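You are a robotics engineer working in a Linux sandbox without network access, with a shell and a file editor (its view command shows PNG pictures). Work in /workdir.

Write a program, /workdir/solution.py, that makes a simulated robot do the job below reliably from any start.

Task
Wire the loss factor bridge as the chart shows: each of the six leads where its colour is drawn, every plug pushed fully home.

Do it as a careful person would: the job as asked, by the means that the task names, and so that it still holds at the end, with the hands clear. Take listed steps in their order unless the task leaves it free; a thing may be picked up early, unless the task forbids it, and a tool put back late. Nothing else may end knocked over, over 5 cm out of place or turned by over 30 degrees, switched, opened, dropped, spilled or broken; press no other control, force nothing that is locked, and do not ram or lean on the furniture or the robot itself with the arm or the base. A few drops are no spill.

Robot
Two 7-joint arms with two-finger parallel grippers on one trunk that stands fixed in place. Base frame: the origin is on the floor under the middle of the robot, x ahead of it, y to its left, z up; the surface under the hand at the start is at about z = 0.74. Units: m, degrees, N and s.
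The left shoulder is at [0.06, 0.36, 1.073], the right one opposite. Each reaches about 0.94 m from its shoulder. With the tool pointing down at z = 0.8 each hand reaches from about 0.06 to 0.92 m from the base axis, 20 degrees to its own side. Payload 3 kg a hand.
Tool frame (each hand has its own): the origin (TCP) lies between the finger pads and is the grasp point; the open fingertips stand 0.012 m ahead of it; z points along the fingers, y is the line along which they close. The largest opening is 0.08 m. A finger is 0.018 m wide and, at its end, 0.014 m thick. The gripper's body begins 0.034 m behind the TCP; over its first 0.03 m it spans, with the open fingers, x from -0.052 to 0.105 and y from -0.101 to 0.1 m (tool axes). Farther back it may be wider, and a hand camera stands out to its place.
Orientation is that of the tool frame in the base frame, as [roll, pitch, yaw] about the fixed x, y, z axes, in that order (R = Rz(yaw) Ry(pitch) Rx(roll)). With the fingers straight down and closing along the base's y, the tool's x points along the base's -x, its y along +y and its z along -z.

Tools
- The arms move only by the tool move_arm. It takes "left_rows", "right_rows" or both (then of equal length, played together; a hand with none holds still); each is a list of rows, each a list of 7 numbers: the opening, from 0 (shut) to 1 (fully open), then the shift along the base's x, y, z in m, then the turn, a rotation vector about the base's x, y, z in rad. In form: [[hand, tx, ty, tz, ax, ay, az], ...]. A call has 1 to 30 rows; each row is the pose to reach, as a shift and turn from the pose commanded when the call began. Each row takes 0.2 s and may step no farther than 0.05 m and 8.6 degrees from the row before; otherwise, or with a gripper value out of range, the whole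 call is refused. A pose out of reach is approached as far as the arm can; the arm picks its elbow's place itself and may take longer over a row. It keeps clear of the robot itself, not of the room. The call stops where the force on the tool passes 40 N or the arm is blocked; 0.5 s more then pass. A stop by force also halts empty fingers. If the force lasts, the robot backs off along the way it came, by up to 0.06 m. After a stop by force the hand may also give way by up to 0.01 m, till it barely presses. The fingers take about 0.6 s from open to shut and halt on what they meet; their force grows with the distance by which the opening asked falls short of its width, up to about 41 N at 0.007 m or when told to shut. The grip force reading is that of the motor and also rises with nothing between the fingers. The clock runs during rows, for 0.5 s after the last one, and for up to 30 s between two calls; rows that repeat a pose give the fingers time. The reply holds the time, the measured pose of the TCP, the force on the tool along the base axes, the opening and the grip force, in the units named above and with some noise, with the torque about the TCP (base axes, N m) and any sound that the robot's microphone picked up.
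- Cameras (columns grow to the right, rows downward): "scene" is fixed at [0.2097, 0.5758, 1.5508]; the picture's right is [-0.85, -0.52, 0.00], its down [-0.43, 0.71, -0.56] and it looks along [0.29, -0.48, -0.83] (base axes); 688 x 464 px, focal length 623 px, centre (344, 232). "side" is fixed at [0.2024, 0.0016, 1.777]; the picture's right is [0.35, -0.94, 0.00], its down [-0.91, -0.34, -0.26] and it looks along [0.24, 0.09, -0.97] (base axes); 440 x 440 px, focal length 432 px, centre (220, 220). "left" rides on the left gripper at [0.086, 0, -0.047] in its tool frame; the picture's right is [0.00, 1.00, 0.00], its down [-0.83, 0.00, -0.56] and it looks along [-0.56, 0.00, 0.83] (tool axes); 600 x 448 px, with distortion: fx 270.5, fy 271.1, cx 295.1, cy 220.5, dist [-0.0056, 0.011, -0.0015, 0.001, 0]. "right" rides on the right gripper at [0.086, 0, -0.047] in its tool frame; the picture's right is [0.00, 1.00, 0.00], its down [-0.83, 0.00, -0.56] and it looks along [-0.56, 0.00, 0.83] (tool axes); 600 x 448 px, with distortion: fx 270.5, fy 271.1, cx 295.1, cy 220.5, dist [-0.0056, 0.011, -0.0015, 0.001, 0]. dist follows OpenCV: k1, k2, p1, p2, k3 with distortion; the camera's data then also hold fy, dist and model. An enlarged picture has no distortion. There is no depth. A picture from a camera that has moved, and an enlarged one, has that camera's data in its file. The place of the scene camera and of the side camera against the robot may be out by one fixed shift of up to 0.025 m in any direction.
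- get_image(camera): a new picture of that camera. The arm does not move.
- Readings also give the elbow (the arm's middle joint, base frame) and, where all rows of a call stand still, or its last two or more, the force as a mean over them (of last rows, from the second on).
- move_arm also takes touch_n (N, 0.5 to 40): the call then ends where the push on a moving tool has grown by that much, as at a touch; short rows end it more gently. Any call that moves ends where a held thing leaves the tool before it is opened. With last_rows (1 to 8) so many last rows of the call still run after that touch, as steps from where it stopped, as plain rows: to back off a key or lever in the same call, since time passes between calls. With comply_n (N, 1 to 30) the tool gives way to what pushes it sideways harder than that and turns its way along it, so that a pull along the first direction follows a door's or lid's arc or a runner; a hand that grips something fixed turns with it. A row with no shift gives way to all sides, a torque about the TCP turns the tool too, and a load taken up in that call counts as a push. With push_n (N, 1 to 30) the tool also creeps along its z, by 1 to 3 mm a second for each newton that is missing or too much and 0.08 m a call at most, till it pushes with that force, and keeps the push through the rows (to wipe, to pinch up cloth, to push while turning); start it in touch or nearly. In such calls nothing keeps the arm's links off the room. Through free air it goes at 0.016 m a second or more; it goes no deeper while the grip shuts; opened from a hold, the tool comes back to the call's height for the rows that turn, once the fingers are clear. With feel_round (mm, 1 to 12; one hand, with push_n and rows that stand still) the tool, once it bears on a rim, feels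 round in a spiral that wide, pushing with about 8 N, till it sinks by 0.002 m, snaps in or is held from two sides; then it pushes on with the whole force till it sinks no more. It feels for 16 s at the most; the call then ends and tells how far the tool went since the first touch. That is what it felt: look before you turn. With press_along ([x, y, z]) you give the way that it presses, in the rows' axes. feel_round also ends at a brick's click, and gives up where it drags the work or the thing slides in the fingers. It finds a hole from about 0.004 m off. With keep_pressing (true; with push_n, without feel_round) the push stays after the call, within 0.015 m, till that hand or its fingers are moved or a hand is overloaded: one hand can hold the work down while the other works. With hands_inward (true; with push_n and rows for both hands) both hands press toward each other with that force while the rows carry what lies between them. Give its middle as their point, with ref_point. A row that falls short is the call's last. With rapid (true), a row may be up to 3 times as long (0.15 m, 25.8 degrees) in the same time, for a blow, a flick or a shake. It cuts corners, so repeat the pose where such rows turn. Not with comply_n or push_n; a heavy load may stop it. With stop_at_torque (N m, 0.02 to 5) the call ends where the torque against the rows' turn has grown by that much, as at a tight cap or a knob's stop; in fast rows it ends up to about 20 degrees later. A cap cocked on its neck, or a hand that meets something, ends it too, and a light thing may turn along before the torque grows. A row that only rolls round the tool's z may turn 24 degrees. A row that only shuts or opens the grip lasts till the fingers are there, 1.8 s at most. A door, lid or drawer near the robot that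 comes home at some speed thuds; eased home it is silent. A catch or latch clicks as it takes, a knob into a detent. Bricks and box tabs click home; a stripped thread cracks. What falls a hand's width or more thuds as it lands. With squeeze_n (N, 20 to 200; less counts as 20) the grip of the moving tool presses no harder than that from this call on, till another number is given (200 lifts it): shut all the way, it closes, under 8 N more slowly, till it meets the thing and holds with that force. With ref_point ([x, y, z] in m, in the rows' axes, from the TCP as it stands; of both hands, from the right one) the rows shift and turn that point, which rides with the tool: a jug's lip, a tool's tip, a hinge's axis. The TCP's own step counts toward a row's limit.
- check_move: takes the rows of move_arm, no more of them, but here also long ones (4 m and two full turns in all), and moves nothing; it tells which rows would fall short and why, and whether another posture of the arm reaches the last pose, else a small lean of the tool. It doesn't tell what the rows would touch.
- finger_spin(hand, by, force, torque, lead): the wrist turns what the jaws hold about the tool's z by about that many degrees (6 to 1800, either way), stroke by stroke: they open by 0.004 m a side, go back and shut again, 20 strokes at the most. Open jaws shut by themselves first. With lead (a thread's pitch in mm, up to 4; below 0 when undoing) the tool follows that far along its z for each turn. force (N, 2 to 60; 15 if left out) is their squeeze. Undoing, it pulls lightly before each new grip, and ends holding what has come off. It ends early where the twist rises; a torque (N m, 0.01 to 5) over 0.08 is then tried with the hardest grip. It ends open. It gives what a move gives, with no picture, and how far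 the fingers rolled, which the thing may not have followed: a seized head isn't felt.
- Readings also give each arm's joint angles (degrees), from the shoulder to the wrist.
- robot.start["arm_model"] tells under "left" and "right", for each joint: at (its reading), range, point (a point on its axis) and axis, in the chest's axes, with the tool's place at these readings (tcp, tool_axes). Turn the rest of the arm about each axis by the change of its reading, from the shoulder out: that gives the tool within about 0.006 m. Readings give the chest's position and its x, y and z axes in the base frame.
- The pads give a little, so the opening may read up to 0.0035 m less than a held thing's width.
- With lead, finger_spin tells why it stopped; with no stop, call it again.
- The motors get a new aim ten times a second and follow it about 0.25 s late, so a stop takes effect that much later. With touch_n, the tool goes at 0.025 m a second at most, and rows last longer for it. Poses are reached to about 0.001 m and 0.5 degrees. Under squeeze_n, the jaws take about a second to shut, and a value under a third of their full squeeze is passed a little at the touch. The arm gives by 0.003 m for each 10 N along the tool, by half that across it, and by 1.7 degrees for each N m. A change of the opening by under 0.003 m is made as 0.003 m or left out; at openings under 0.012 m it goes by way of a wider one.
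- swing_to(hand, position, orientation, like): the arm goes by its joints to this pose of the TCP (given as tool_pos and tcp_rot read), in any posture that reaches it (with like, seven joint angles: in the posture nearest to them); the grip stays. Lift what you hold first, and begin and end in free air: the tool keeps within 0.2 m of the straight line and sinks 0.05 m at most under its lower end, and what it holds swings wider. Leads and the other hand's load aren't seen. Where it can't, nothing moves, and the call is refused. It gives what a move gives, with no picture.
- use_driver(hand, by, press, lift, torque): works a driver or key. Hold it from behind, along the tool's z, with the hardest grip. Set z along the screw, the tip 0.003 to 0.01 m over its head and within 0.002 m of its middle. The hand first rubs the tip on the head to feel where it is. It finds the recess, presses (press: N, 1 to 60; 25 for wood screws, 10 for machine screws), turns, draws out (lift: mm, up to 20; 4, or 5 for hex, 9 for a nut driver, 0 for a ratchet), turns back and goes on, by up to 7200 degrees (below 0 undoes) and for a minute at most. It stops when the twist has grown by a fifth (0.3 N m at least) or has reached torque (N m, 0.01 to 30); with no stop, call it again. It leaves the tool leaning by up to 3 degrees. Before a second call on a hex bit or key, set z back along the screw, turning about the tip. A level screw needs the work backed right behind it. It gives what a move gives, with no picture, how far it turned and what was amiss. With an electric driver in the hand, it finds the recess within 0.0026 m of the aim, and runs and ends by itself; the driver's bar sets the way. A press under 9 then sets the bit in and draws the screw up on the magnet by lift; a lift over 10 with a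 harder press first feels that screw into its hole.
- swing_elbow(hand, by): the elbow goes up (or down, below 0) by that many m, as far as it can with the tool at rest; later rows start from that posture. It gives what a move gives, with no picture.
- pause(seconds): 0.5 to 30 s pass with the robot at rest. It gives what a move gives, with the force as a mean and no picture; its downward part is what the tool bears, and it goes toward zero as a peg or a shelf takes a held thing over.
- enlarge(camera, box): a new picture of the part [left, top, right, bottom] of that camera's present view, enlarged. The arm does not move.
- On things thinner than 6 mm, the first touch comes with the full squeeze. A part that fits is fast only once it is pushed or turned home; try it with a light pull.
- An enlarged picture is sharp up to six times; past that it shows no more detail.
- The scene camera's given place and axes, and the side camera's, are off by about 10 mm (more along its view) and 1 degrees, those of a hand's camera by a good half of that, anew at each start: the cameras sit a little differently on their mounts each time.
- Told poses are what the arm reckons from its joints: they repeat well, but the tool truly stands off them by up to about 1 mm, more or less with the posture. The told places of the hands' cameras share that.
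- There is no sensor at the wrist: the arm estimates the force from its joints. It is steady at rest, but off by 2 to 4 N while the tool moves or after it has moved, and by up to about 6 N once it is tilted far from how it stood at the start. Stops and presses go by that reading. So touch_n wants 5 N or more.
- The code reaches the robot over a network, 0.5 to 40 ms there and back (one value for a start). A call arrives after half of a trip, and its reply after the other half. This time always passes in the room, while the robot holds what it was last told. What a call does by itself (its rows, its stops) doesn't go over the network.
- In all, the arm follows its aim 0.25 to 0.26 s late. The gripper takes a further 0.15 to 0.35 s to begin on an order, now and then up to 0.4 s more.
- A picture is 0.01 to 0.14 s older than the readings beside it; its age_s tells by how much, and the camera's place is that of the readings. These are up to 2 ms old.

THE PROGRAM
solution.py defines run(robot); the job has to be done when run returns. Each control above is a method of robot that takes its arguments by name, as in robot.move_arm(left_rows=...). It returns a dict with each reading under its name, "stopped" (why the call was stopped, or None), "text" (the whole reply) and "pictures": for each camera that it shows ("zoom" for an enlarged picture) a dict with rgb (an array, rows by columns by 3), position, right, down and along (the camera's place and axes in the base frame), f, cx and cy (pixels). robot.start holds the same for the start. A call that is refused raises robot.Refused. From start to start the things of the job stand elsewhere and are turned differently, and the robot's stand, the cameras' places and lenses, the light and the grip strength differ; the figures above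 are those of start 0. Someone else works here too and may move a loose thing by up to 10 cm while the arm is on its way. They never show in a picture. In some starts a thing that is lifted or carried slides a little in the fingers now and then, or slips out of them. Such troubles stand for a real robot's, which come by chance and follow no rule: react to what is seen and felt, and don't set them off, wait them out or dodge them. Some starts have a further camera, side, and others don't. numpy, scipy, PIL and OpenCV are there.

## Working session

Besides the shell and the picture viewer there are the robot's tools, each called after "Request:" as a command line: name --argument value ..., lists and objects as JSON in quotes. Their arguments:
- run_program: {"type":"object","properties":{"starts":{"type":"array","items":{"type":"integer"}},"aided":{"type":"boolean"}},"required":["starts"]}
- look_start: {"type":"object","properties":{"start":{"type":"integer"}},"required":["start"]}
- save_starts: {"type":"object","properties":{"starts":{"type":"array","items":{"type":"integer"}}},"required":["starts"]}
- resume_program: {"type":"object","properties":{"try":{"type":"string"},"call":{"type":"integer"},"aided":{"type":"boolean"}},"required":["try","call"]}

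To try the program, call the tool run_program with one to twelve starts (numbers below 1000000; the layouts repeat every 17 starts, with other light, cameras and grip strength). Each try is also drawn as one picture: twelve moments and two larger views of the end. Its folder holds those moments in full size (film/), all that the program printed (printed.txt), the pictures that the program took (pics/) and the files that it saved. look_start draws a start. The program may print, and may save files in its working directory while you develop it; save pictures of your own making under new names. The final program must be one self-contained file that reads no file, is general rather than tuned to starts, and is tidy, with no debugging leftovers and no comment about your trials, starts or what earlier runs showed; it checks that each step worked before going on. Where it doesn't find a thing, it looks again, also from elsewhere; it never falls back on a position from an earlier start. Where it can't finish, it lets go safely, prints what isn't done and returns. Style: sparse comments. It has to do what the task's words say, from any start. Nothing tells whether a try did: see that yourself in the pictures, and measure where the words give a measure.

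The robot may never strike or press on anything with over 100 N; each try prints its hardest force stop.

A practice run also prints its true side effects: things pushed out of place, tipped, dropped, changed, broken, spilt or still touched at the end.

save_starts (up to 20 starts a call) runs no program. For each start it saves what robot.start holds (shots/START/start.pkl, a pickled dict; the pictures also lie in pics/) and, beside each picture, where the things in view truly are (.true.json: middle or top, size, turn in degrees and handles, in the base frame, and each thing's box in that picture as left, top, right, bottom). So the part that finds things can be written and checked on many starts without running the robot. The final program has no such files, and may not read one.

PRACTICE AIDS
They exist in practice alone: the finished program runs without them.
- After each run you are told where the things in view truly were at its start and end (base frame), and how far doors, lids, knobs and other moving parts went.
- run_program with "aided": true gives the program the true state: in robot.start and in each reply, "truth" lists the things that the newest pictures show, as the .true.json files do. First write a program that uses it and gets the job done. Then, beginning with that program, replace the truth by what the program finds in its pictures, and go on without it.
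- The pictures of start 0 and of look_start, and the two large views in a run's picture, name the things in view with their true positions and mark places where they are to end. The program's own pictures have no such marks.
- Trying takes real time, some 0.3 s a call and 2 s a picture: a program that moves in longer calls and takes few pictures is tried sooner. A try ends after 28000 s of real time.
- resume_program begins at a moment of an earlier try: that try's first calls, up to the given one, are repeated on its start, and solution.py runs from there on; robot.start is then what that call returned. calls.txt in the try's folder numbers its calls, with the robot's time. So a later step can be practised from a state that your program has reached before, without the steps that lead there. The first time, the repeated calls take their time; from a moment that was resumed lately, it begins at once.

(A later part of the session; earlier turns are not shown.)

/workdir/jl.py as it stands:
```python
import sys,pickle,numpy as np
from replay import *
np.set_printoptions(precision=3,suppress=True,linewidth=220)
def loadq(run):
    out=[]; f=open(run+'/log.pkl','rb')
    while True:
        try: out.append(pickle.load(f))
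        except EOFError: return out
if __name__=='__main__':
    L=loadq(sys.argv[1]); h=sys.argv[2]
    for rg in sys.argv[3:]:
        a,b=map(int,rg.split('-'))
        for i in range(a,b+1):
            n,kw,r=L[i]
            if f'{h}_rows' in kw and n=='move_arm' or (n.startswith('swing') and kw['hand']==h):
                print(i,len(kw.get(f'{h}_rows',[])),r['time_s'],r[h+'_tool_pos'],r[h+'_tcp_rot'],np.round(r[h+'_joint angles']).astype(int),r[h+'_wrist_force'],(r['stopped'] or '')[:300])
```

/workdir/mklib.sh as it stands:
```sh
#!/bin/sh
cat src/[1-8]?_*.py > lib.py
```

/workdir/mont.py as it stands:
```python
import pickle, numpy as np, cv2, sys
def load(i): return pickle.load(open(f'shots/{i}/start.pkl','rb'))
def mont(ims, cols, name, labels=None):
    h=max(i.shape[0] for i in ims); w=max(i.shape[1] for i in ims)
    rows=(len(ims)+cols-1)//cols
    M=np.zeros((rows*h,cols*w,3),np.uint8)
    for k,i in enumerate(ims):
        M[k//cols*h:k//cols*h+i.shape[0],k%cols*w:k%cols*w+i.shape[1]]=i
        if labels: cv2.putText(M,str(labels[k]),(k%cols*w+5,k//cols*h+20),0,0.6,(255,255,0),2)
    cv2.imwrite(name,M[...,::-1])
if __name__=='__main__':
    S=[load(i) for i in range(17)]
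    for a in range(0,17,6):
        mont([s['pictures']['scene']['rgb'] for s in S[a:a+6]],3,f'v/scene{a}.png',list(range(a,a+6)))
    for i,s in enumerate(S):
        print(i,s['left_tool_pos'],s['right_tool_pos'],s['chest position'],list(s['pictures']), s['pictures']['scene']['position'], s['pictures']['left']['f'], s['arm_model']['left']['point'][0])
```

```bash
cd /workdir && cat src/20_sockets.py src/30_plugs.py && cat kin.py && cat sm.py && cat lp.py && cat ed.py
```

```text
class Row:
    """The row of instruments: where its middle socket line lies and which way the plugs go in."""

    def __init__(self, pose):
        self.pose = np.array(pose, float)
        self.middle = self.pose[:3]
        self.yaw = float(np.degrees(self.pose[3]))
        self.inward, self.leftward = heading(self.yaw), heading(self.yaw + 90)
        self.sockets = self.middle + np.outer(SOCKET_SPOTS, self.leftward)

    def local(self, points):
        """Distance beyond the socket faces and to the left of the middle."""
        d = np.asarray(points) - self.middle
        return d @ self.inward, d @ self.leftward

    def place(self, ahead, left, z):
        return np.r_[(self.middle + ahead * self.inward + left * self.leftward)[:2], z]


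def disc(radius):
    return cv2.getStructuringElement(cv2.MORPH_ELLIPSE, (2 * radius + 1,) * 2)


def socket_spots(view):
    """Round red, green or black spots on white panels, as (view, pixel, place at socket height, colour)."""
    rgb = cv2.GaussianBlur(view.rgb, (0, 0), 0.7).astype(np.float32)
    low, high = rgb.min(2), rgb.max(2)
    paper = cv2.morphologyEx(low, cv2.MORPH_CLOSE, np.ones((61, 61), np.uint8))
    ink = ((low < 0.55 * paper) | (low < 0.6 * high)).astype(np.uint8)
    found = []
    contours, tree = cv2.findContours(ink, cv2.RETR_CCOMP, cv2.CHAIN_APPROX_NONE)
    for contour, links in zip(contours, tree[0] if contours else []):
        area = cv2.contourArea(contour)
        if links[3] >= 0 or not 60 < area < 4000:
            continue
        blob = cv2.drawContours(np.zeros_like(ink), [contour], -1, 1, -1)
        blob = cv2.morphologyEx(blob, cv2.MORPH_OPEN, disc(int(0.25 * np.sqrt(area))))
        if blob.sum() < 0.5 * area:
            continue
        contour = max(cv2.findContours(blob, cv2.RETR_EXTERNAL, cv2.CHAIN_APPROX_NONE)[0], key=len)
        if len(contour) < 12:
            continue
        pixel, sizes, _ = cv2.fitEllipse(contour)
        place = view.on_level(pixel, SOCKET_Z)[0]
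        width = np.sqrt(sizes[0] * sizes[1]) * view.depth(place) / view.focal[0]
        roundness = cv2.contourArea(contour) / (np.pi * sizes[0] * sizes[1] / 4)
        if 0.014 < width < 0.028 and roundness > 0.93 and min(sizes) > 0.45 * max(sizes) and place[0] < 1.0:
            r, g, b = np.median(rgb[blob > 0], 0)
            found.append((view, pixel, place, "red" if r > 1.5 * g else "green" if g > 1.3 * r else "black"))
    return found


def match_row(spots):
    """Lays the row's pattern over the spots; gives the row and the (view, socket, pixel) sightings."""
    best = (0, None, [])
    places = np.array([spot[2] for spot in spots])
    fits = np.array([[spot[3] == colour for colour in SOCKET_COLOURS] for spot in spots])
    pairs = [(i, k) for i in range(len(spots)) for k in range(12) if fits[i, k]]
    for (i, k), (j, m) in itertools.product(pairs, pairs):
        if m < k + 4:
            continue
        leftward = (places[i] - places[j]) / (SOCKET_SPOTS[k] - SOCKET_SPOTS[m])
        if abs(np.linalg.norm(leftward) - 1) > 0.12 or leftward[1] < 0.6:
            continue
        middle = places[i] - SOCKET_SPOTS[k] * leftward
        misses = np.linalg.norm(places[:, None] - middle - np.outer(SOCKET_SPOTS, leftward), axis=2)
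        hits = fits & (misses < 0.008)
        if hits.any(0).sum() > best[0]:
            best = (hits.any(0).sum(), Row([*middle, np.radians(yaw_of(leftward) - 90)]),
                    [(spots[n][0], socket, spots[n][1]) for n, socket in zip(*np.nonzero(hits))])
    return best[1:] if best[0] >= 9 else (None, [])


def find_ring(view, guess, inward, reach):
    """The pixel of the bright ring round a socket's hole within reach of the guess, or None."""
    pitch = 0.00015
    if unit(guess - view.position) @ inward < 0.3 or not view.sees(guess, 8):
        return None
    across = np.cross(inward, UP)
    half, search = 30, int(reach / pitch)
    ticks = np.arange(-half - search, half + search + 1) * pitch
    patch = view.sample(guess + ticks[None, :, None] * across - ticks[:, None, None] * UP)
    radius = np.hypot(*np.meshgrid(*[np.arange(-half, half + 1) * pitch] * 2))
    ring = np.exp(-((radius - 0.0028) / 0.0004) ** 2) - 0.5 * (radius < 0.0023)
    score = cv2.matchTemplate(patch.min(2).astype(np.float32), ring.astype(np.float32), cv2.TM_CCOEFF_NORMED)
    _, best, _, (col, line) = cv2.minMaxLoc(score)
    if best < 0.6 or not (0 < col < 2 * search and 0 < line < 2 * search):
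        return None
    place = guess + (col - search) * pitch * across - (line - search) * pitch * UP
    return view.project(place) if view.sees(place, 6) else None


def ring_sightings(views, row, reach):
    found = [(view, k, find_ring(view, row.sockets[k], row.inward, reach)) for view in views for k in range(12)]
    return [sighting for sighting in found if sighting[2] is not None]


def adjust(arm, sightings):
    """Fits the arm's camera mount and its idea of the row to the sightings; gives the typical misfit."""
    views = list({id(view): view for view, _, _ in sightings}.values())
    groups = [(view, [k for v, k, _ in sightings if v is view], np.array([uv for v, _, uv in sightings if v is view]))
              for view in views]

    def misfits(x):
        sockets, parts = Row(x[6:]).sockets, []
        for view, numbers, pixels in groups:
            view.set_mount(x[:6])
            points = sockets[numbers]
            parts.append(((view.project(points) - pixels) * view.depth(points)[:, None] / view.focal).ravel())
        return np.concatenate(parts)

    def residuals(x):
        return np.r_[x[:3] / 0.015, x[3:6] / 0.01, (x[8] - SOCKET_Z) / 0.001, misfits(x) / 0.0006]

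    x = least_squares(residuals, np.r_[arm.mount, arm.row.pose], loss="soft_l1", x_scale=0.001).x
    arm.mount, arm.row = x[:6], Row(x[6:])
    return float(np.median(np.abs(misfits(x))))


def find_row(arm):
    """Looks at the instruments from the front, from several places if need be, until the row is found."""
    for x, y, z in ((0.44, 0.0, 0.96), (0.40, 0.12, 1.0), (0.48, -0.10, 0.98), (0.52, 0.2, 0.94)):
        arm.go((x, y * arm.side + 0.02, z), (180 * arm.side, -22, 0), rest=2)
        views = [arm.picture([left, 50, left + 300, 274]) for left in (0, 150, 300)]
        arm.row, sightings = match_row([spot for view in views for spot in socket_spots(view)])
        if arm.row:
            adjust(arm, sightings)
            return views
    raise Trouble("the sockets were not found")


def calibrate(arm, views):
    """Views the arm's near sockets from several sides to learn how its camera truly sits."""
    own = np.arange(0, 7) if arm.side > 0 else np.arange(5, 12)
    sightings = ring_sightings(views, arm.row, 0.008)
    for yaw, tilt, roll, distance, lift in ((150, -10, 0, 0.27, -12), (35, 45, 0, 0.24, 26), (0, 50, 20, 0.24, 24),
                                            (0, 50, -20, 0.24, 24), (0, 35, 0, 0.19, 31)):
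        angles = (arm.row.yaw + yaw * arm.side, tilt, roll * arm.side)
        spot = arm.aimed(arm.row.sockets[own].mean(0), distance, angles, lift)
        if abs(angles[0] - arm.angles[0]) > 80:
            arm.take_posture()
        arm.go(spot, angles, rest=2)
        views = views + [arm.close_up(arm.row.sockets[own], 0.015)]
        sightings += ring_sightings(views[-1:], arm.row, 0.018)
        if sightings:
            adjust(arm, sightings)
    for view in views:
        view.set_mount(arm.mount)
    sightings = ring_sightings(views, arm.row, 0.003)
    if len({id(view) for view, _, _ in sightings}) < 5 or adjust(arm, sightings) > 0.0006:
        raise Trouble(f"the {arm.name} camera could not be calibrated")
    dbg(arm.name, len(sightings), round(adjust(arm, sightings)*1000, 2), np.degrees(arm.mount[:3]).round(2), (arm.mount[3:]*1000).round(1), arm.row.pose)  # DBG


def lathe(profile, sides):
    """Corners of a prism-like body along x, from (x, half width across flats) in mm; it lies on a flat."""
    turn = (np.arange(sides) + 0.5) * 2 * np.pi / sides
    rim = np.stack([np.cos(turn), np.sin(turn)], 1) / np.cos(np.pi / sides)
    return np.array([[x, *(half * corner)] for x, half in profile for corner in rim]) / 1000


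def block(xs, ys, zs):
    return np.array(list(itertools.product(xs, ys, zs)), float)


PLUG_RADIUS, PIN_TIP, PIN_LENGTH, PLUG_TAIL = 0.00785, 0.030, 0.014, -0.029
PLUG_BODY = lathe([(16, 6.75), (14.7, 7.85), (-14.8, 7.85), (-20, 5.5)], 8)
PLUG_PIN = lathe([(16, 1.92), (27.5, 1.92), (29, 1.55), (30, 0.7)], 16)
PLUG_SLEEVE = lathe([(-20, 4.3), (-29, 3.0)], 16)


class Plug:
    """A plug: its colour, its middle, the direction of its pin and how surely it was seen."""

    def __init__(self, colour, middle, axis, score=1.5):
        self.colour, self.middle, self.axis, self.score = colour, np.array(middle, float), unit(axis), score
        self.yaw = yaw_of(self.axis)
        self.pitch = float(np.degrees(np.arcsin(self.axis[2])))
        self.across = heading(self.yaw + 90)

    def along(self, distance):
        return self.middle + distance * self.axis

    def distance(self, other):
        return float(np.linalg.norm((self.middle - other.middle)[:2]))

    def overlaps(self, other):
        mine, theirs = (plug.middle[:2] + np.outer((-0.014, -0.007, 0, 0.007, 0.012), plug.axis[:2]) for plug in (self, other))
        return np.linalg.norm(mine[:, None] - theirs, axis=2).min() < 0.011

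    def world(self, points):
        return self.middle + points @ np.stack([self.axis, self.across, np.cross(self.axis, self.across)])

    def moved(self, change):
        shift = change[0] * self.axis + change[1] * self.across + change[2] * UP
        pitch = np.radians(self.pitch) + change[4]
        axis = np.cos(pitch) * heading(self.yaw + np.degrees(change[3])) + np.sin(pitch) * UP
        return Plug(self.colour, self.middle + shift, axis)


def colour_layers(rgb, grey):
    """For each lead colour but black how surely each pixel shows it, from 0 to 1; gold pins count as yellow."""
    rgb = (rgb * (grey.mean() / np.maximum(grey, 1))).astype(np.float32)
    hue = cv2.cvtColor(rgb / 255, cv2.COLOR_RGB2HSV)[..., 0]
    chroma = np.ptp(rgb, axis=2)
    vivid = np.clip((chroma / np.maximum(rgb.max(2), 0.6 * grey.mean()) - 0.2) / 0.2, 0, 1)
    bands = {"red": (hue > 330) | (hue < 18), "yellow": (hue >= 18) & (hue < 75),
             "green": (hue >= 90) & (hue < 180), "blue": (hue >= 190) & (hue < 260)}
    return {colour: band * vivid * np.clip(chroma / (1 + cv2.dilate(chroma * band, disc(3))) / 0.3 - 1.1, 0, 1)
            for colour, band in bands.items()}, vivid


def shadow_of(view, bodies, shape):
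    """The pixels that convex bodies cover."""
    mask = np.zeros(shape[:2], np.uint8)
    for corners in bodies:
        corners = corners[view.depth(corners) > 0.005]
        if len(corners) > 2:
            cv2.fillConvexPoly(mask, cv2.convexHull(np.clip(view.project(corners), -9e3, 9e3).astype(np.int32)), 1)
    return mask


def outline(view, plug, hidden):
    """Points of the plug's outline in its own frame, with their outward directions in the picture."""
    parts = (PLUG_BODY, PLUG_PIN, PLUG_SLEEVE)
    flat = [view.project(plug.world(part)).astype(np.float32) for part in parts]
    hulls = [cv2.convexHull(uv, returnPoints=False)[:, 0] for uv in flat]
    scale = view.focal[0] / view.depth(plug.middle)
    points, normals, pins = [], [], []
    for n, (part, uv, hull) in enumerate(zip(parts, flat, hulls)):
        others = [flat[m][hulls[m]] for m in range(3) if m != n and (n != 1 or m != 0)]
        ends = list(zip(hull, np.roll(hull, -1)))
        lengths = np.cumsum([0] + [np.linalg.norm(uv[b] - uv[a]) for a, b in ends])
        for at in np.arange(0, lengths[-1], 0.0005 * scale):
            k = np.searchsorted(lengths, at, "right") - 1
            (a, b), share = ends[k], (at - lengths[k]) / (lengths[k + 1] - lengths[k])
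            point, pixel = part[a] + share * (part[b] - part[a]), uv[a] + share * (uv[b] - uv[a])
            normal = unit([uv[b][1] - uv[a][1], uv[a][0] - uv[b][0]])
            col, line = np.round(pixel + 0.0005 * scale * normal).astype(int)
            if (not (3 < col < hidden.shape[1] - 4 and 3 < line < hidden.shape[0] - 4) or hidden[line, col]
                    or (n == 1 and point[0] < 0.019) or (n == 2 and point[0] < PLUG_TAIL + 0.001)
                    or any(cv2.pointPolygonTest(o, tuple(map(float, pixel)), True) > -0.0004 * scale for o in others)):
                continue
            points.append(point)
            normals.append(normal)
            pins.append(n == 1)
    return np.array(points), np.array(normals), np.array(pins)


def edge_images(view, colour):
    """Two pictures that fall off sharply at the rim of the plug's body and of its pin."""
    rgb = cv2.GaussianBlur(view.rgb.astype(np.float32), (0, 0), 0.7)
    r, g, b = np.moveaxis(rgb / np.maximum(np.median(rgb.mean(2)), 30), 2, 0)
    gold = (r + g) / 2 - b - np.abs(r - 1.25 * g) / 2
    body = {"red": r - g, "green": g - r, "blue": b - r, "yellow": gold, "black": -(r + g + b) / 3}[colour]
    return body, gold


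def edges_near(images, pixels, normals, pins, reach):
    """The offset in pixels of the sharpest outward fall along each normal, and its strength."""
    ticks = np.arange(-reach - 1.5, reach + 1.6, 0.25)
    lines = (pixels[:, None] + ticks[None, :, None] * normals[:, None]).astype(np.float32)
    body, pin = (cv2.remap(image, lines[..., 0], lines[..., 1], cv2.INTER_CUBIC, borderMode=cv2.BORDER_REPLICATE)
                 for image in images)
    profile = np.where(pins[:, None], pin, body)
    fall = ndimage.gaussian_filter1d(profile[:, :-8] - profile[:, 8:], 1.5, axis=1)
    ticks = ticks[4:-4]
    best = np.clip((fall * (1 - 0.4 * np.abs(ticks) / (reach + 1))).argmax(1), 1, len(ticks) - 2)
    before, peak, after = (fall[np.arange(len(best)), best + k] for k in (-1, 0, 1))
    nudge = np.clip(0.5 * (before - after) / np.minimum(before - 2 * peak + after, -1e-6), -2, 2)
    return ticks[best] + 0.25 * nudge, peak


def fit_plug(view, guess, spread, covers=(), reaches=(0.003, 0.0015, 0.0007, 0.0004)):
    """Fits the plug's outline to a close view. Gives the plug and the shares of body and pin rim that agree.

    spread is how far the guess may be off: along, across and up in m, in yaw and pitch in radians.
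    """
    images, hidden = edge_images(view, guess.colour), shadow_of(view, covers, view.rgb.shape)
    scale = view.focal[0] / view.depth(guess.middle)
    change, spread = np.zeros(5), np.array(spread)
    for reach in np.repeat(reaches, 2):
        plug = guess.moved(change)
        points, normals, pins = outline(view, plug, hidden)
        if len(points) < 20:
            return guess, 0.0, 0.0
        pixels = view.project(plug.world(points))
        offsets, strengths = edges_near(images, pixels, normals, pins, max(reach * scale, 2.0))
        found = pixels + offsets[:, None] * normals
        weights = np.clip((strengths - 0.02) / 0.08, 0, 1)
        noise = max(reach / 4, 0.4 / scale)

        def misses(x):
            return ((view.project(guess.moved(x).world(points)) - found) * normals).sum(1) / scale

        def residuals(x):
            scaled = misses(x) / noise
            return np.r_[0.5 * weights * np.sign(scaled) * np.sqrt(np.log1p(scaled ** 2)), x / spread]

        change = least_squares(residuals, change, x_scale=spread, max_nfev=12).x
    agree = (np.abs(misses(change)) < max(0.00025, 0.8 / scale)) & (weights > 0.3)
    return guess.moved(change), float(agree[~pins].mean()), float(agree[pins].mean()) if pins.any() else 0.0
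import numpy as np, pickle
from scipy.spatial.transform import Rotation as Rot
from base import ori
class Kin:
    def __init__(s,m):
        s.at=np.radians(m['at']); s.lo,s.hi=np.radians(m['range']).T
        s.pt=np.array(m['point'])+[0,0,1.073]; s.ax=np.array(m['axis']); s.ax/=np.linalg.norm(s.ax,axis=1)[:,None]
        s.tcp=np.array(m['tcp'])+[0,0,1.073]; s.R=np.array(m['tool_axes']).T
    def fk(s,q):
        R=np.eye(3);t=np.zeros(3);P=[];A=[]
        Rs=Rot.from_rotvec(s.ax*(q-s.at)[:,None]).as_matrix()
        for i in range(7):
            P.append(R@s.pt[i]+t);A.append(R@s.ax[i])
            t=t+R@(s.pt[i]-Rs[i]@s.pt[i]);R=R@Rs[i]
        return R@s.tcp+t,R@s.R,np.array(P),np.array(A)
    def ik(s,p,R,q,n=80):
        q=q.copy()
        for _ in range(n):
            x,Q,P,A=s.fk(q); e=np.r_[p-x,0.3*Rot.from_matrix(R@Q.T).as_rotvec()]
            if np.linalg.norm(e)<3e-4: return q
            J=np.r_[np.cross(A,x-P).T,0.3*A.T]
            d=J.T@np.linalg.solve(J@J.T+1e-4*np.eye(6),e); d*=min(1,0.3/np.abs(d).max())
            q=np.clip(q+d,s.lo+0.05,s.hi-0.05)
        return None
if __name__=='__main__':
    s=pickle.load(open('shots/0/start.pkl','rb')); k=Kin(s['arm_model']['right'])
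    q0=np.radians([22.9,44.0,17.0,103.7,-88.0,29.6,-68.5]); print(k.fk(q0)[:2])
    for yaw in (-10,0,10):
      for x in (0.58,0.65,0.72,0.76):
        o=[]
        for y in np.arange(0,0.45,0.05):
            q=k.ik(np.array([x,y,0.789]),ori(yaw,35),q0); o.append('  - ' if q is None else f'{np.degrees(q[3]):4.0f}')
        print(yaw,x,' '.join(o))
    for p in ([0.5,0.0,0.757],[0.5,-0.4,0.757],[0.55,0.2,0.757]):
        for sg in (1,-1):
            q=k.ik(np.array(p),ori(0,35),q0)
            for yaw in range(0,361,10):
                if q is None: break
                q=k.ik(np.array(p),ori(sg*yaw,35),q)
                if yaw%60==0 and q is not None: print(p,sg*yaw,np.degrees(q).round())
import sys,re,glob
# short summary of dbg logs: sm.py 012 [start]
for f in sorted(glob.glob(f'runs/{sys.argv[1]}_start{sys.argv[2] if len(sys.argv)>2 else "*"}/dbg.txt')):
    out=[]
    for l in open(f):
        m=re.match(r'\[(\d+)\] +(.*)',l)
        if not m: continue
        n,t=m.groups()
        if g:=re.match(r'PLUG \w+ \[ *(\S+) +(\S+) *\] (\S+) -> (\d+) (\w)',t): out.append(f'{n}:P{g[4]}{g[5]}'+(f'({g[3]}°)' if abs(int(g[3]))>60 else ''))
        elif g:=re.match(r'(SHIFT|PULL) (\d+) \w+ \[ *(\S+) +(\S+) *\] (\S+) -> \[ *(\S+) +(\S+) *\] (\w)',t):
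            c=lambda v:round(float(v)*100)
            out.append(f'{n}:{"T" if g[1]=="PULL" else "S"}{g[2]}{g[8]}({c(g[3])},{c(g[4])},{g[5]}°>{c(g[6])},{c(g[7])})')
        elif t.startswith('search'): out.append('s')
        elif t.startswith('!!') and 'filled' not in t: out.append(f'[{n}{t[1:90].strip()}]')
        elif t.startswith('!! filled'): out.append('N=%d'%len(re.findall(r'\d+',t)))
        elif t.startswith(('cannot come','lost posture','REFUSED','LIFT')): out.append(f'{n}:<{t[:17]}>')
        elif g:=re.match(r"grip \('(\w+)', (\S+), (\S+), (\S+), .*(True|False), (\S+)\)",t):
            if float(g[6])>3.2 or g[2]!='0': out.append(f'<{g[2]}/{g[3]}/{g[4]} c{float(g[6]):.0f}{"t" if g[5]=="True" else ""}>')
        elif g:=re.match(r'gap (\S+)',t):
            if not 0.0138<float(g[1])<0.0155: out.append(f'<gap{float(g[1])*1000:.1f}>')
        elif t.startswith('real'): out.append(t)
    o=[]
    for x in out:
        if o and o[-1][0]==x: o[-1][1]+=1
        else: o.append([x,1])
    print(f.split('/')[1],' '.join(x+(f'x{k}' if k>1 else '') for x,k in o)[:1500])
import sys
from jl import *
from mont import mont
# lp.py run:call ... -> the last picture at or before each call ('end' = film end); L suffix = last table look
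ims=[];lab=[];C={}
for a in sys.argv[1:]:
    r,c=a.split(':'); run='runs/%s_start%s'%tuple(r.split('.'))
    if c=='end':
        import glob; im=cv2.imread(sorted(glob.glob(run+'/film/*'))[-1])[...,::-1]; ims.append(cv2.resize(im,(600,int(600*im.shape[0]/im.shape[1])))[:448]); lab.append(a); continue
    L=C.setdefault(run,None) or loadq(run); C[run]=L
    look=c.endswith('L'); i=min(int(c.rstrip('L')),len(L)-1)
    while not (L[i][2]['pictures'] and (not look or L[i][1].get('box')==[70,0,530,345])): i-=1
    ims.append(cv2.imdecode(list(L[i][2]['pictures'].values())[0]['rgb'],1)); lab.append(f'{r}:{i}')
mont(ims,min(3,len(ims)),'v/a.png',lab)
def sub(path, old, new):
    path='/workdir/src/'+path
    s=open(path).read()
    assert s.count(old)==1, (path, s.count(old), old)
    open(path,'w').write(s.replace(old,new))
def between(path, start, end, new):
    """replace from the start marker up to (not including) the end marker (None = end of file)"""
    path='/workdir/src/'+path
    s=open(path).read()
    assert s.count(start)==1,(path,s.count(start),start)
    a=s.index(start); b=len(s) if end is None else s.index(end,a+1)
    open(path,'w').write(s[:a]+new+s[b:])
```

View /workdir/start0/pics/000_scene.png

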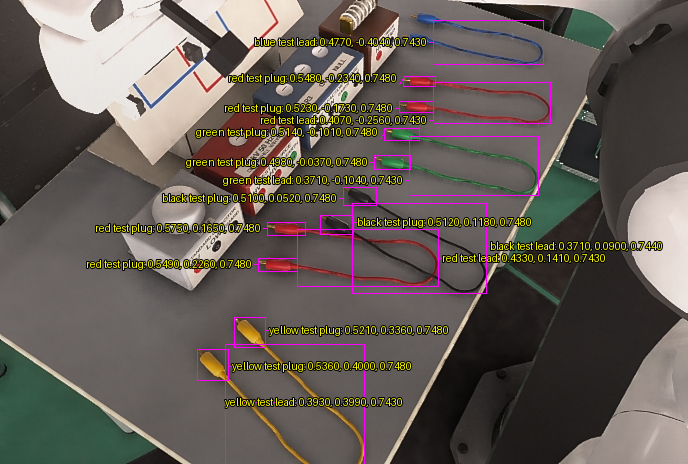

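```bash
cd /workdir && python sm.py 013 10 && python sm.py 013 15 && ls runs/013_start10 && python lp.py 013.10:end 013.15:end
```

```text
013_start10 64:S9l(-17,25,20°>-14,42) sx4 123:T11l(-13,21,-20°>-20,18) <0/22/0 c3> <gap2.5> [132! the left arm did not get through: out of reach] 134:<lost posture left> 143:P5l 183:P0l sx3 239:P3l 280:P2l 333:P8r s 401:P6r(-120°) 441:P4r 497:P10r 545:S1r(-6,-30,30°>-12,-4) 575:T7r(-3,-36,-40°>-18,-18) <gap2.3> 608:P1l 657:P7r(-75°) [685! the blue plug has slid too far in the fingers] 699:P7r 761:S11l(-15,24,35°>-26,-10) 806:S9l(-18,27,45°>-13,-6) 843:P11r(-75°) 887:P9r [897! the right arm did not get through: stopped in row 4 (right hand): the force on the tool] 912:P9r(-65°) [922! the right arm did not get through: stopped in row 3 (right hand): the force on the tool] 936:P9r(-65°) [937! gone yellow] 956:P9l(110°) [973! the yellow plug does not sit well in the fingers] 1002:P9r(-150°) [1013! the right arm did not get through: stopped in row 4 (right hand): the force on the tool] 1027:P9r(-80°) <gap13.1> [1036! the yellow plug slipped out of the right hand] sx2 1054:P9r(-80°) [1063! the yellow plug slipped out of the right hand] sx2 1078:P9r(-90°) <gap13.1> [1088! the yellow plug slipped out of the right hand] sx2 1105:P9r(-85°) [1116! the yellow plug slipped out of the right hand] sx2 1131:P9r(-90°) [1140! the yellow plug slipped out of the right hand] sx2 1157:P9r(-85°) <gap13.5> [1167! the yellow plug slipped out of the right hand] sx2 1182:P9r(-90°) [1191! the yellow plug slipped out of the right hand] N=11 real 2831 sim 1461.3
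013_start15 68:S9l(-20,27,0°>-10,42) [77! the left arm did not get through: out of reach] 83:<lost posture left> 92:S11l(-20,20,-10°>-14,14) 108:<lost posture left> 116:P0l 156:P3l 192:P2l 243:P5r 304:P6r(-65°) 346:P4r 383:P10r 422:T8r(-6,-7,5°>-13,-8) <gap3.0> [435! the right arm did not get through: stopped in row 2 (right hand): the force on the tool] 444:P8r 489:S1r(-9,-31,-15°>-26,2) 522:P7r 576:P1l(65°) 628:S11r(-14,13,-20°>-13,-9) [638! the right arm did not get through: stopped in row 2 (right hand): the force on the tool] 677:S9l(-10,31,30°>-12,9) 710:P11r <gap18.2> [715! the yellow lead was not gripped well] 724:P11r [732! the right arm did not get through: stopped in row 2 (right hand): the force on the tool] 749:P11r(-140°) 794:P9r <gap16.3> [801! the right arm did not get through: stopped in row 2 (right hand): the force on the tool] 837:P9r(80°) N=12 real 2322 sim 1149.2
calls.txt
dbg.txt
film
film.png
log.pkl
pics
printed.txt
solution.py
```

View /workdir/v/a.png

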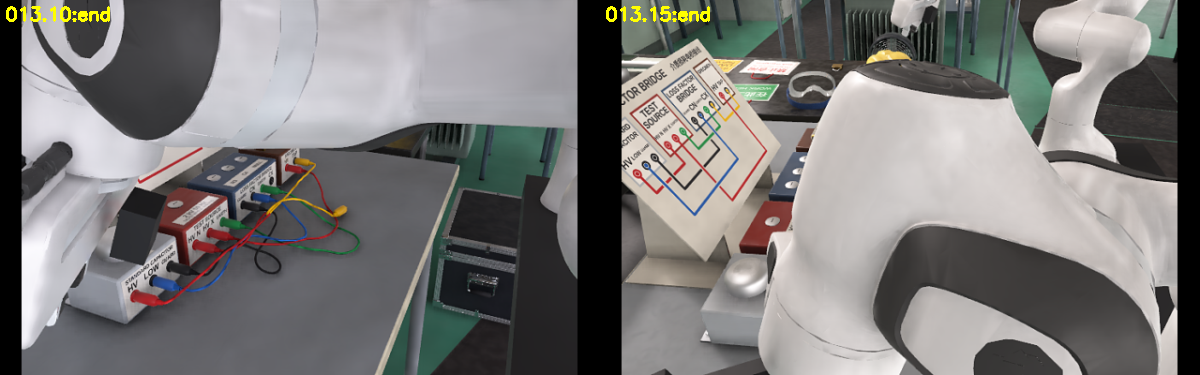

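```bash
cd /workdir && cat t7.py | head -40; cat t21.py; cat jl.py; cat mont.py; cat sw2.py
```

```text
import lib as S, pickle, numpy as np, cv2, json
from mont import mont
ims=[]
R={}
for k in range(17):
    s=pickle.load(open(f'shots/{k}/start.pkl','rb'))
    v=S.View(s['pictures']['scene'],np.zeros(6))
    T=json.load(open(f'shots/{k}/pics/000_scene.true.json'))
    T=T if isinstance(T,list) else T['things']
    pl=[t for t in T if 'plug' in t['name']]
    ym=np.mean([t['centre'][1] for t in pl])-0.07
    x=np.arange(0.76,0.26,-0.0016); y=np.arange(ym+0.52,ym-0.52,-0.0016)
    g=np.stack(np.broadcast_arrays(x[:,None],y[None],0.744),-1)
    im=v.sample(g); im[~v.sees(g)]=0; ims.append(im)
mont(ims,3,'v/a.png',list(range(17)))
# traces and tow grips on logged looks
import lib as S, ds, numpy as np, cv2, sys, time
from mont import mont
want=[a.split(':') for a in sys.argv[1:]]; ims=[];lab=[]
for run,call in want:
    D=[d for d in ds.items(run.replace('.','_start')) if d['kind']!='held' and d['call']<=int(call)][-4:]
    t=None
    for d in D:
        v,row,cov=ds.unpack(S,d); t=t or S.Table(row); t.update(v,cov)
    pal=np.array([(220,40,40),(40,180,60),(40,80,230),(230,200,30),(0,0,0),(90,60,90),(170,170,170)],np.uint8); im=pal[t.kind].copy()
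    t0=time.time()
    for p in t.plugs:
        c=np.stack(t.cell(t.trace(p))[::-1],1)
        for q in c: cv2.circle(im,tuple(map(int,q)),1,(255,255,255),-1)
        gs=[S.best_grip(t,D[-1]['filled'],p,k,[]) for k in S.TO_SHIFT]
        print(run,p.colour,np.round(row.local(p.middle),2),[g and round(float(g.cost),1) for g in gs])
        g=min((g for g in gs[6:] if g),key=lambda g:g.cost,default=None)
        if g: cv2.circle(im,tuple(map(int,t.cell(g.position)[::-1])),7,(255,0,255),2)
    print(time.time()-t0)
    ims.append(im[:, :]); lab.append(run)
mont(ims,2,'v/a.png',lab)
import sys,pickle,numpy as np
from replay import *
np.set_printoptions(precision=3,suppress=True,linewidth=220)
def loadq(run):
    out=[]; f=open(run+'/log.pkl','rb')
    while True:
        try: out.append(pickle.load(f))
        except EOFError: return out
if __name__=='__main__':
    L=loadq(sys.argv[1]); h=sys.argv[2]
    for rg in sys.argv[3:]:
        a,b=map(int,rg.split('-'))
        for i in range(a,b+1):
            n,kw,r=L[i]
            if f'{h}_rows' in kw and n=='move_arm' or (n.startswith('swing') and kw['hand']==h):
                print(i,len(kw.get(f'{h}_rows',[])),r['time_s'],r[h+'_tool_pos'],r[h+'_tcp_rot'],np.round(r[h+'_joint angles']).astype(int),r[h+'_wrist_force'],(r['stopped'] or '')[:300])
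import pickle, numpy as np, cv2, sys
def load(i): return pickle.load(open(f'shots/{i}/start.pkl','rb'))
def mont(ims, cols, name, labels=None):
    h=max(i.shape[0] for i in ims); w=max(i.shape[1] for i in ims)
    rows=(len(ims)+cols-1)//cols
    M=np.zeros((rows*h,cols*w,3),np.uint8)
    for k,i in enumerate(ims):
        M[k//cols*h:k//cols*h+i.shape[0],k%cols*w:k%cols*w+i.shape[1]]=i
        if labels: cv2.putText(M,str(labels[k]),(k%cols*w+5,k//cols*h+20),0,0.6,(255,255,0),2)
    cv2.imwrite(name,M[...,::-1])
if __name__=='__main__':
    S=[load(i) for i in range(17)]
    for a in range(0,17,6):
        mont([s['pictures']['scene']['rgb'] for s in S[a:a+6]],3,f'v/scene{a}.png',list(range(a,a+6)))
    for i,s in enumerate(S):
        print(i,s['left_tool_pos'],s['right_tool_pos'],s['chest position'],list(s['pictures']), s['pictures']['scene']['position'], s['pictures']['left']['f'], s['arm_model']['left']['point'][0])
import sys,numpy as np,lib as S
from jl import loadq
L=loadq('runs/%s_start%s'%tuple(sys.argv[1].split('.'))); h=sys.argv[2]
class R: start=L[0][2]
a=S.Arm.__new__(S.Arm); a.robot=R; a.name=h; a.side=S.SIDE[h]
for rg in sys.argv[3:]:
    lo,hi=map(int,rg.split('-'))
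    for i in range(lo,hi+1):
        n,kw,r=L[i]
        if (f'{h}_rows' in kw and n=='move_arm') or (n.startswith('swing') and kw['hand']==h):
            a.reply=r; print(i,n[:7] if n!='move_arm' else '',round(kw.get('by',0),2) or '',np.round(a.at(),2),np.round(S.angles_of(a.axes(),0)[:2]).astype(int),np.round(r[h+'_joint angles']).astype(int),'sw %d'%a.swivel()[0])
```

```bash
cd /workdir && ./mklib.sh && python t7.py
```

```text
(no output)
```

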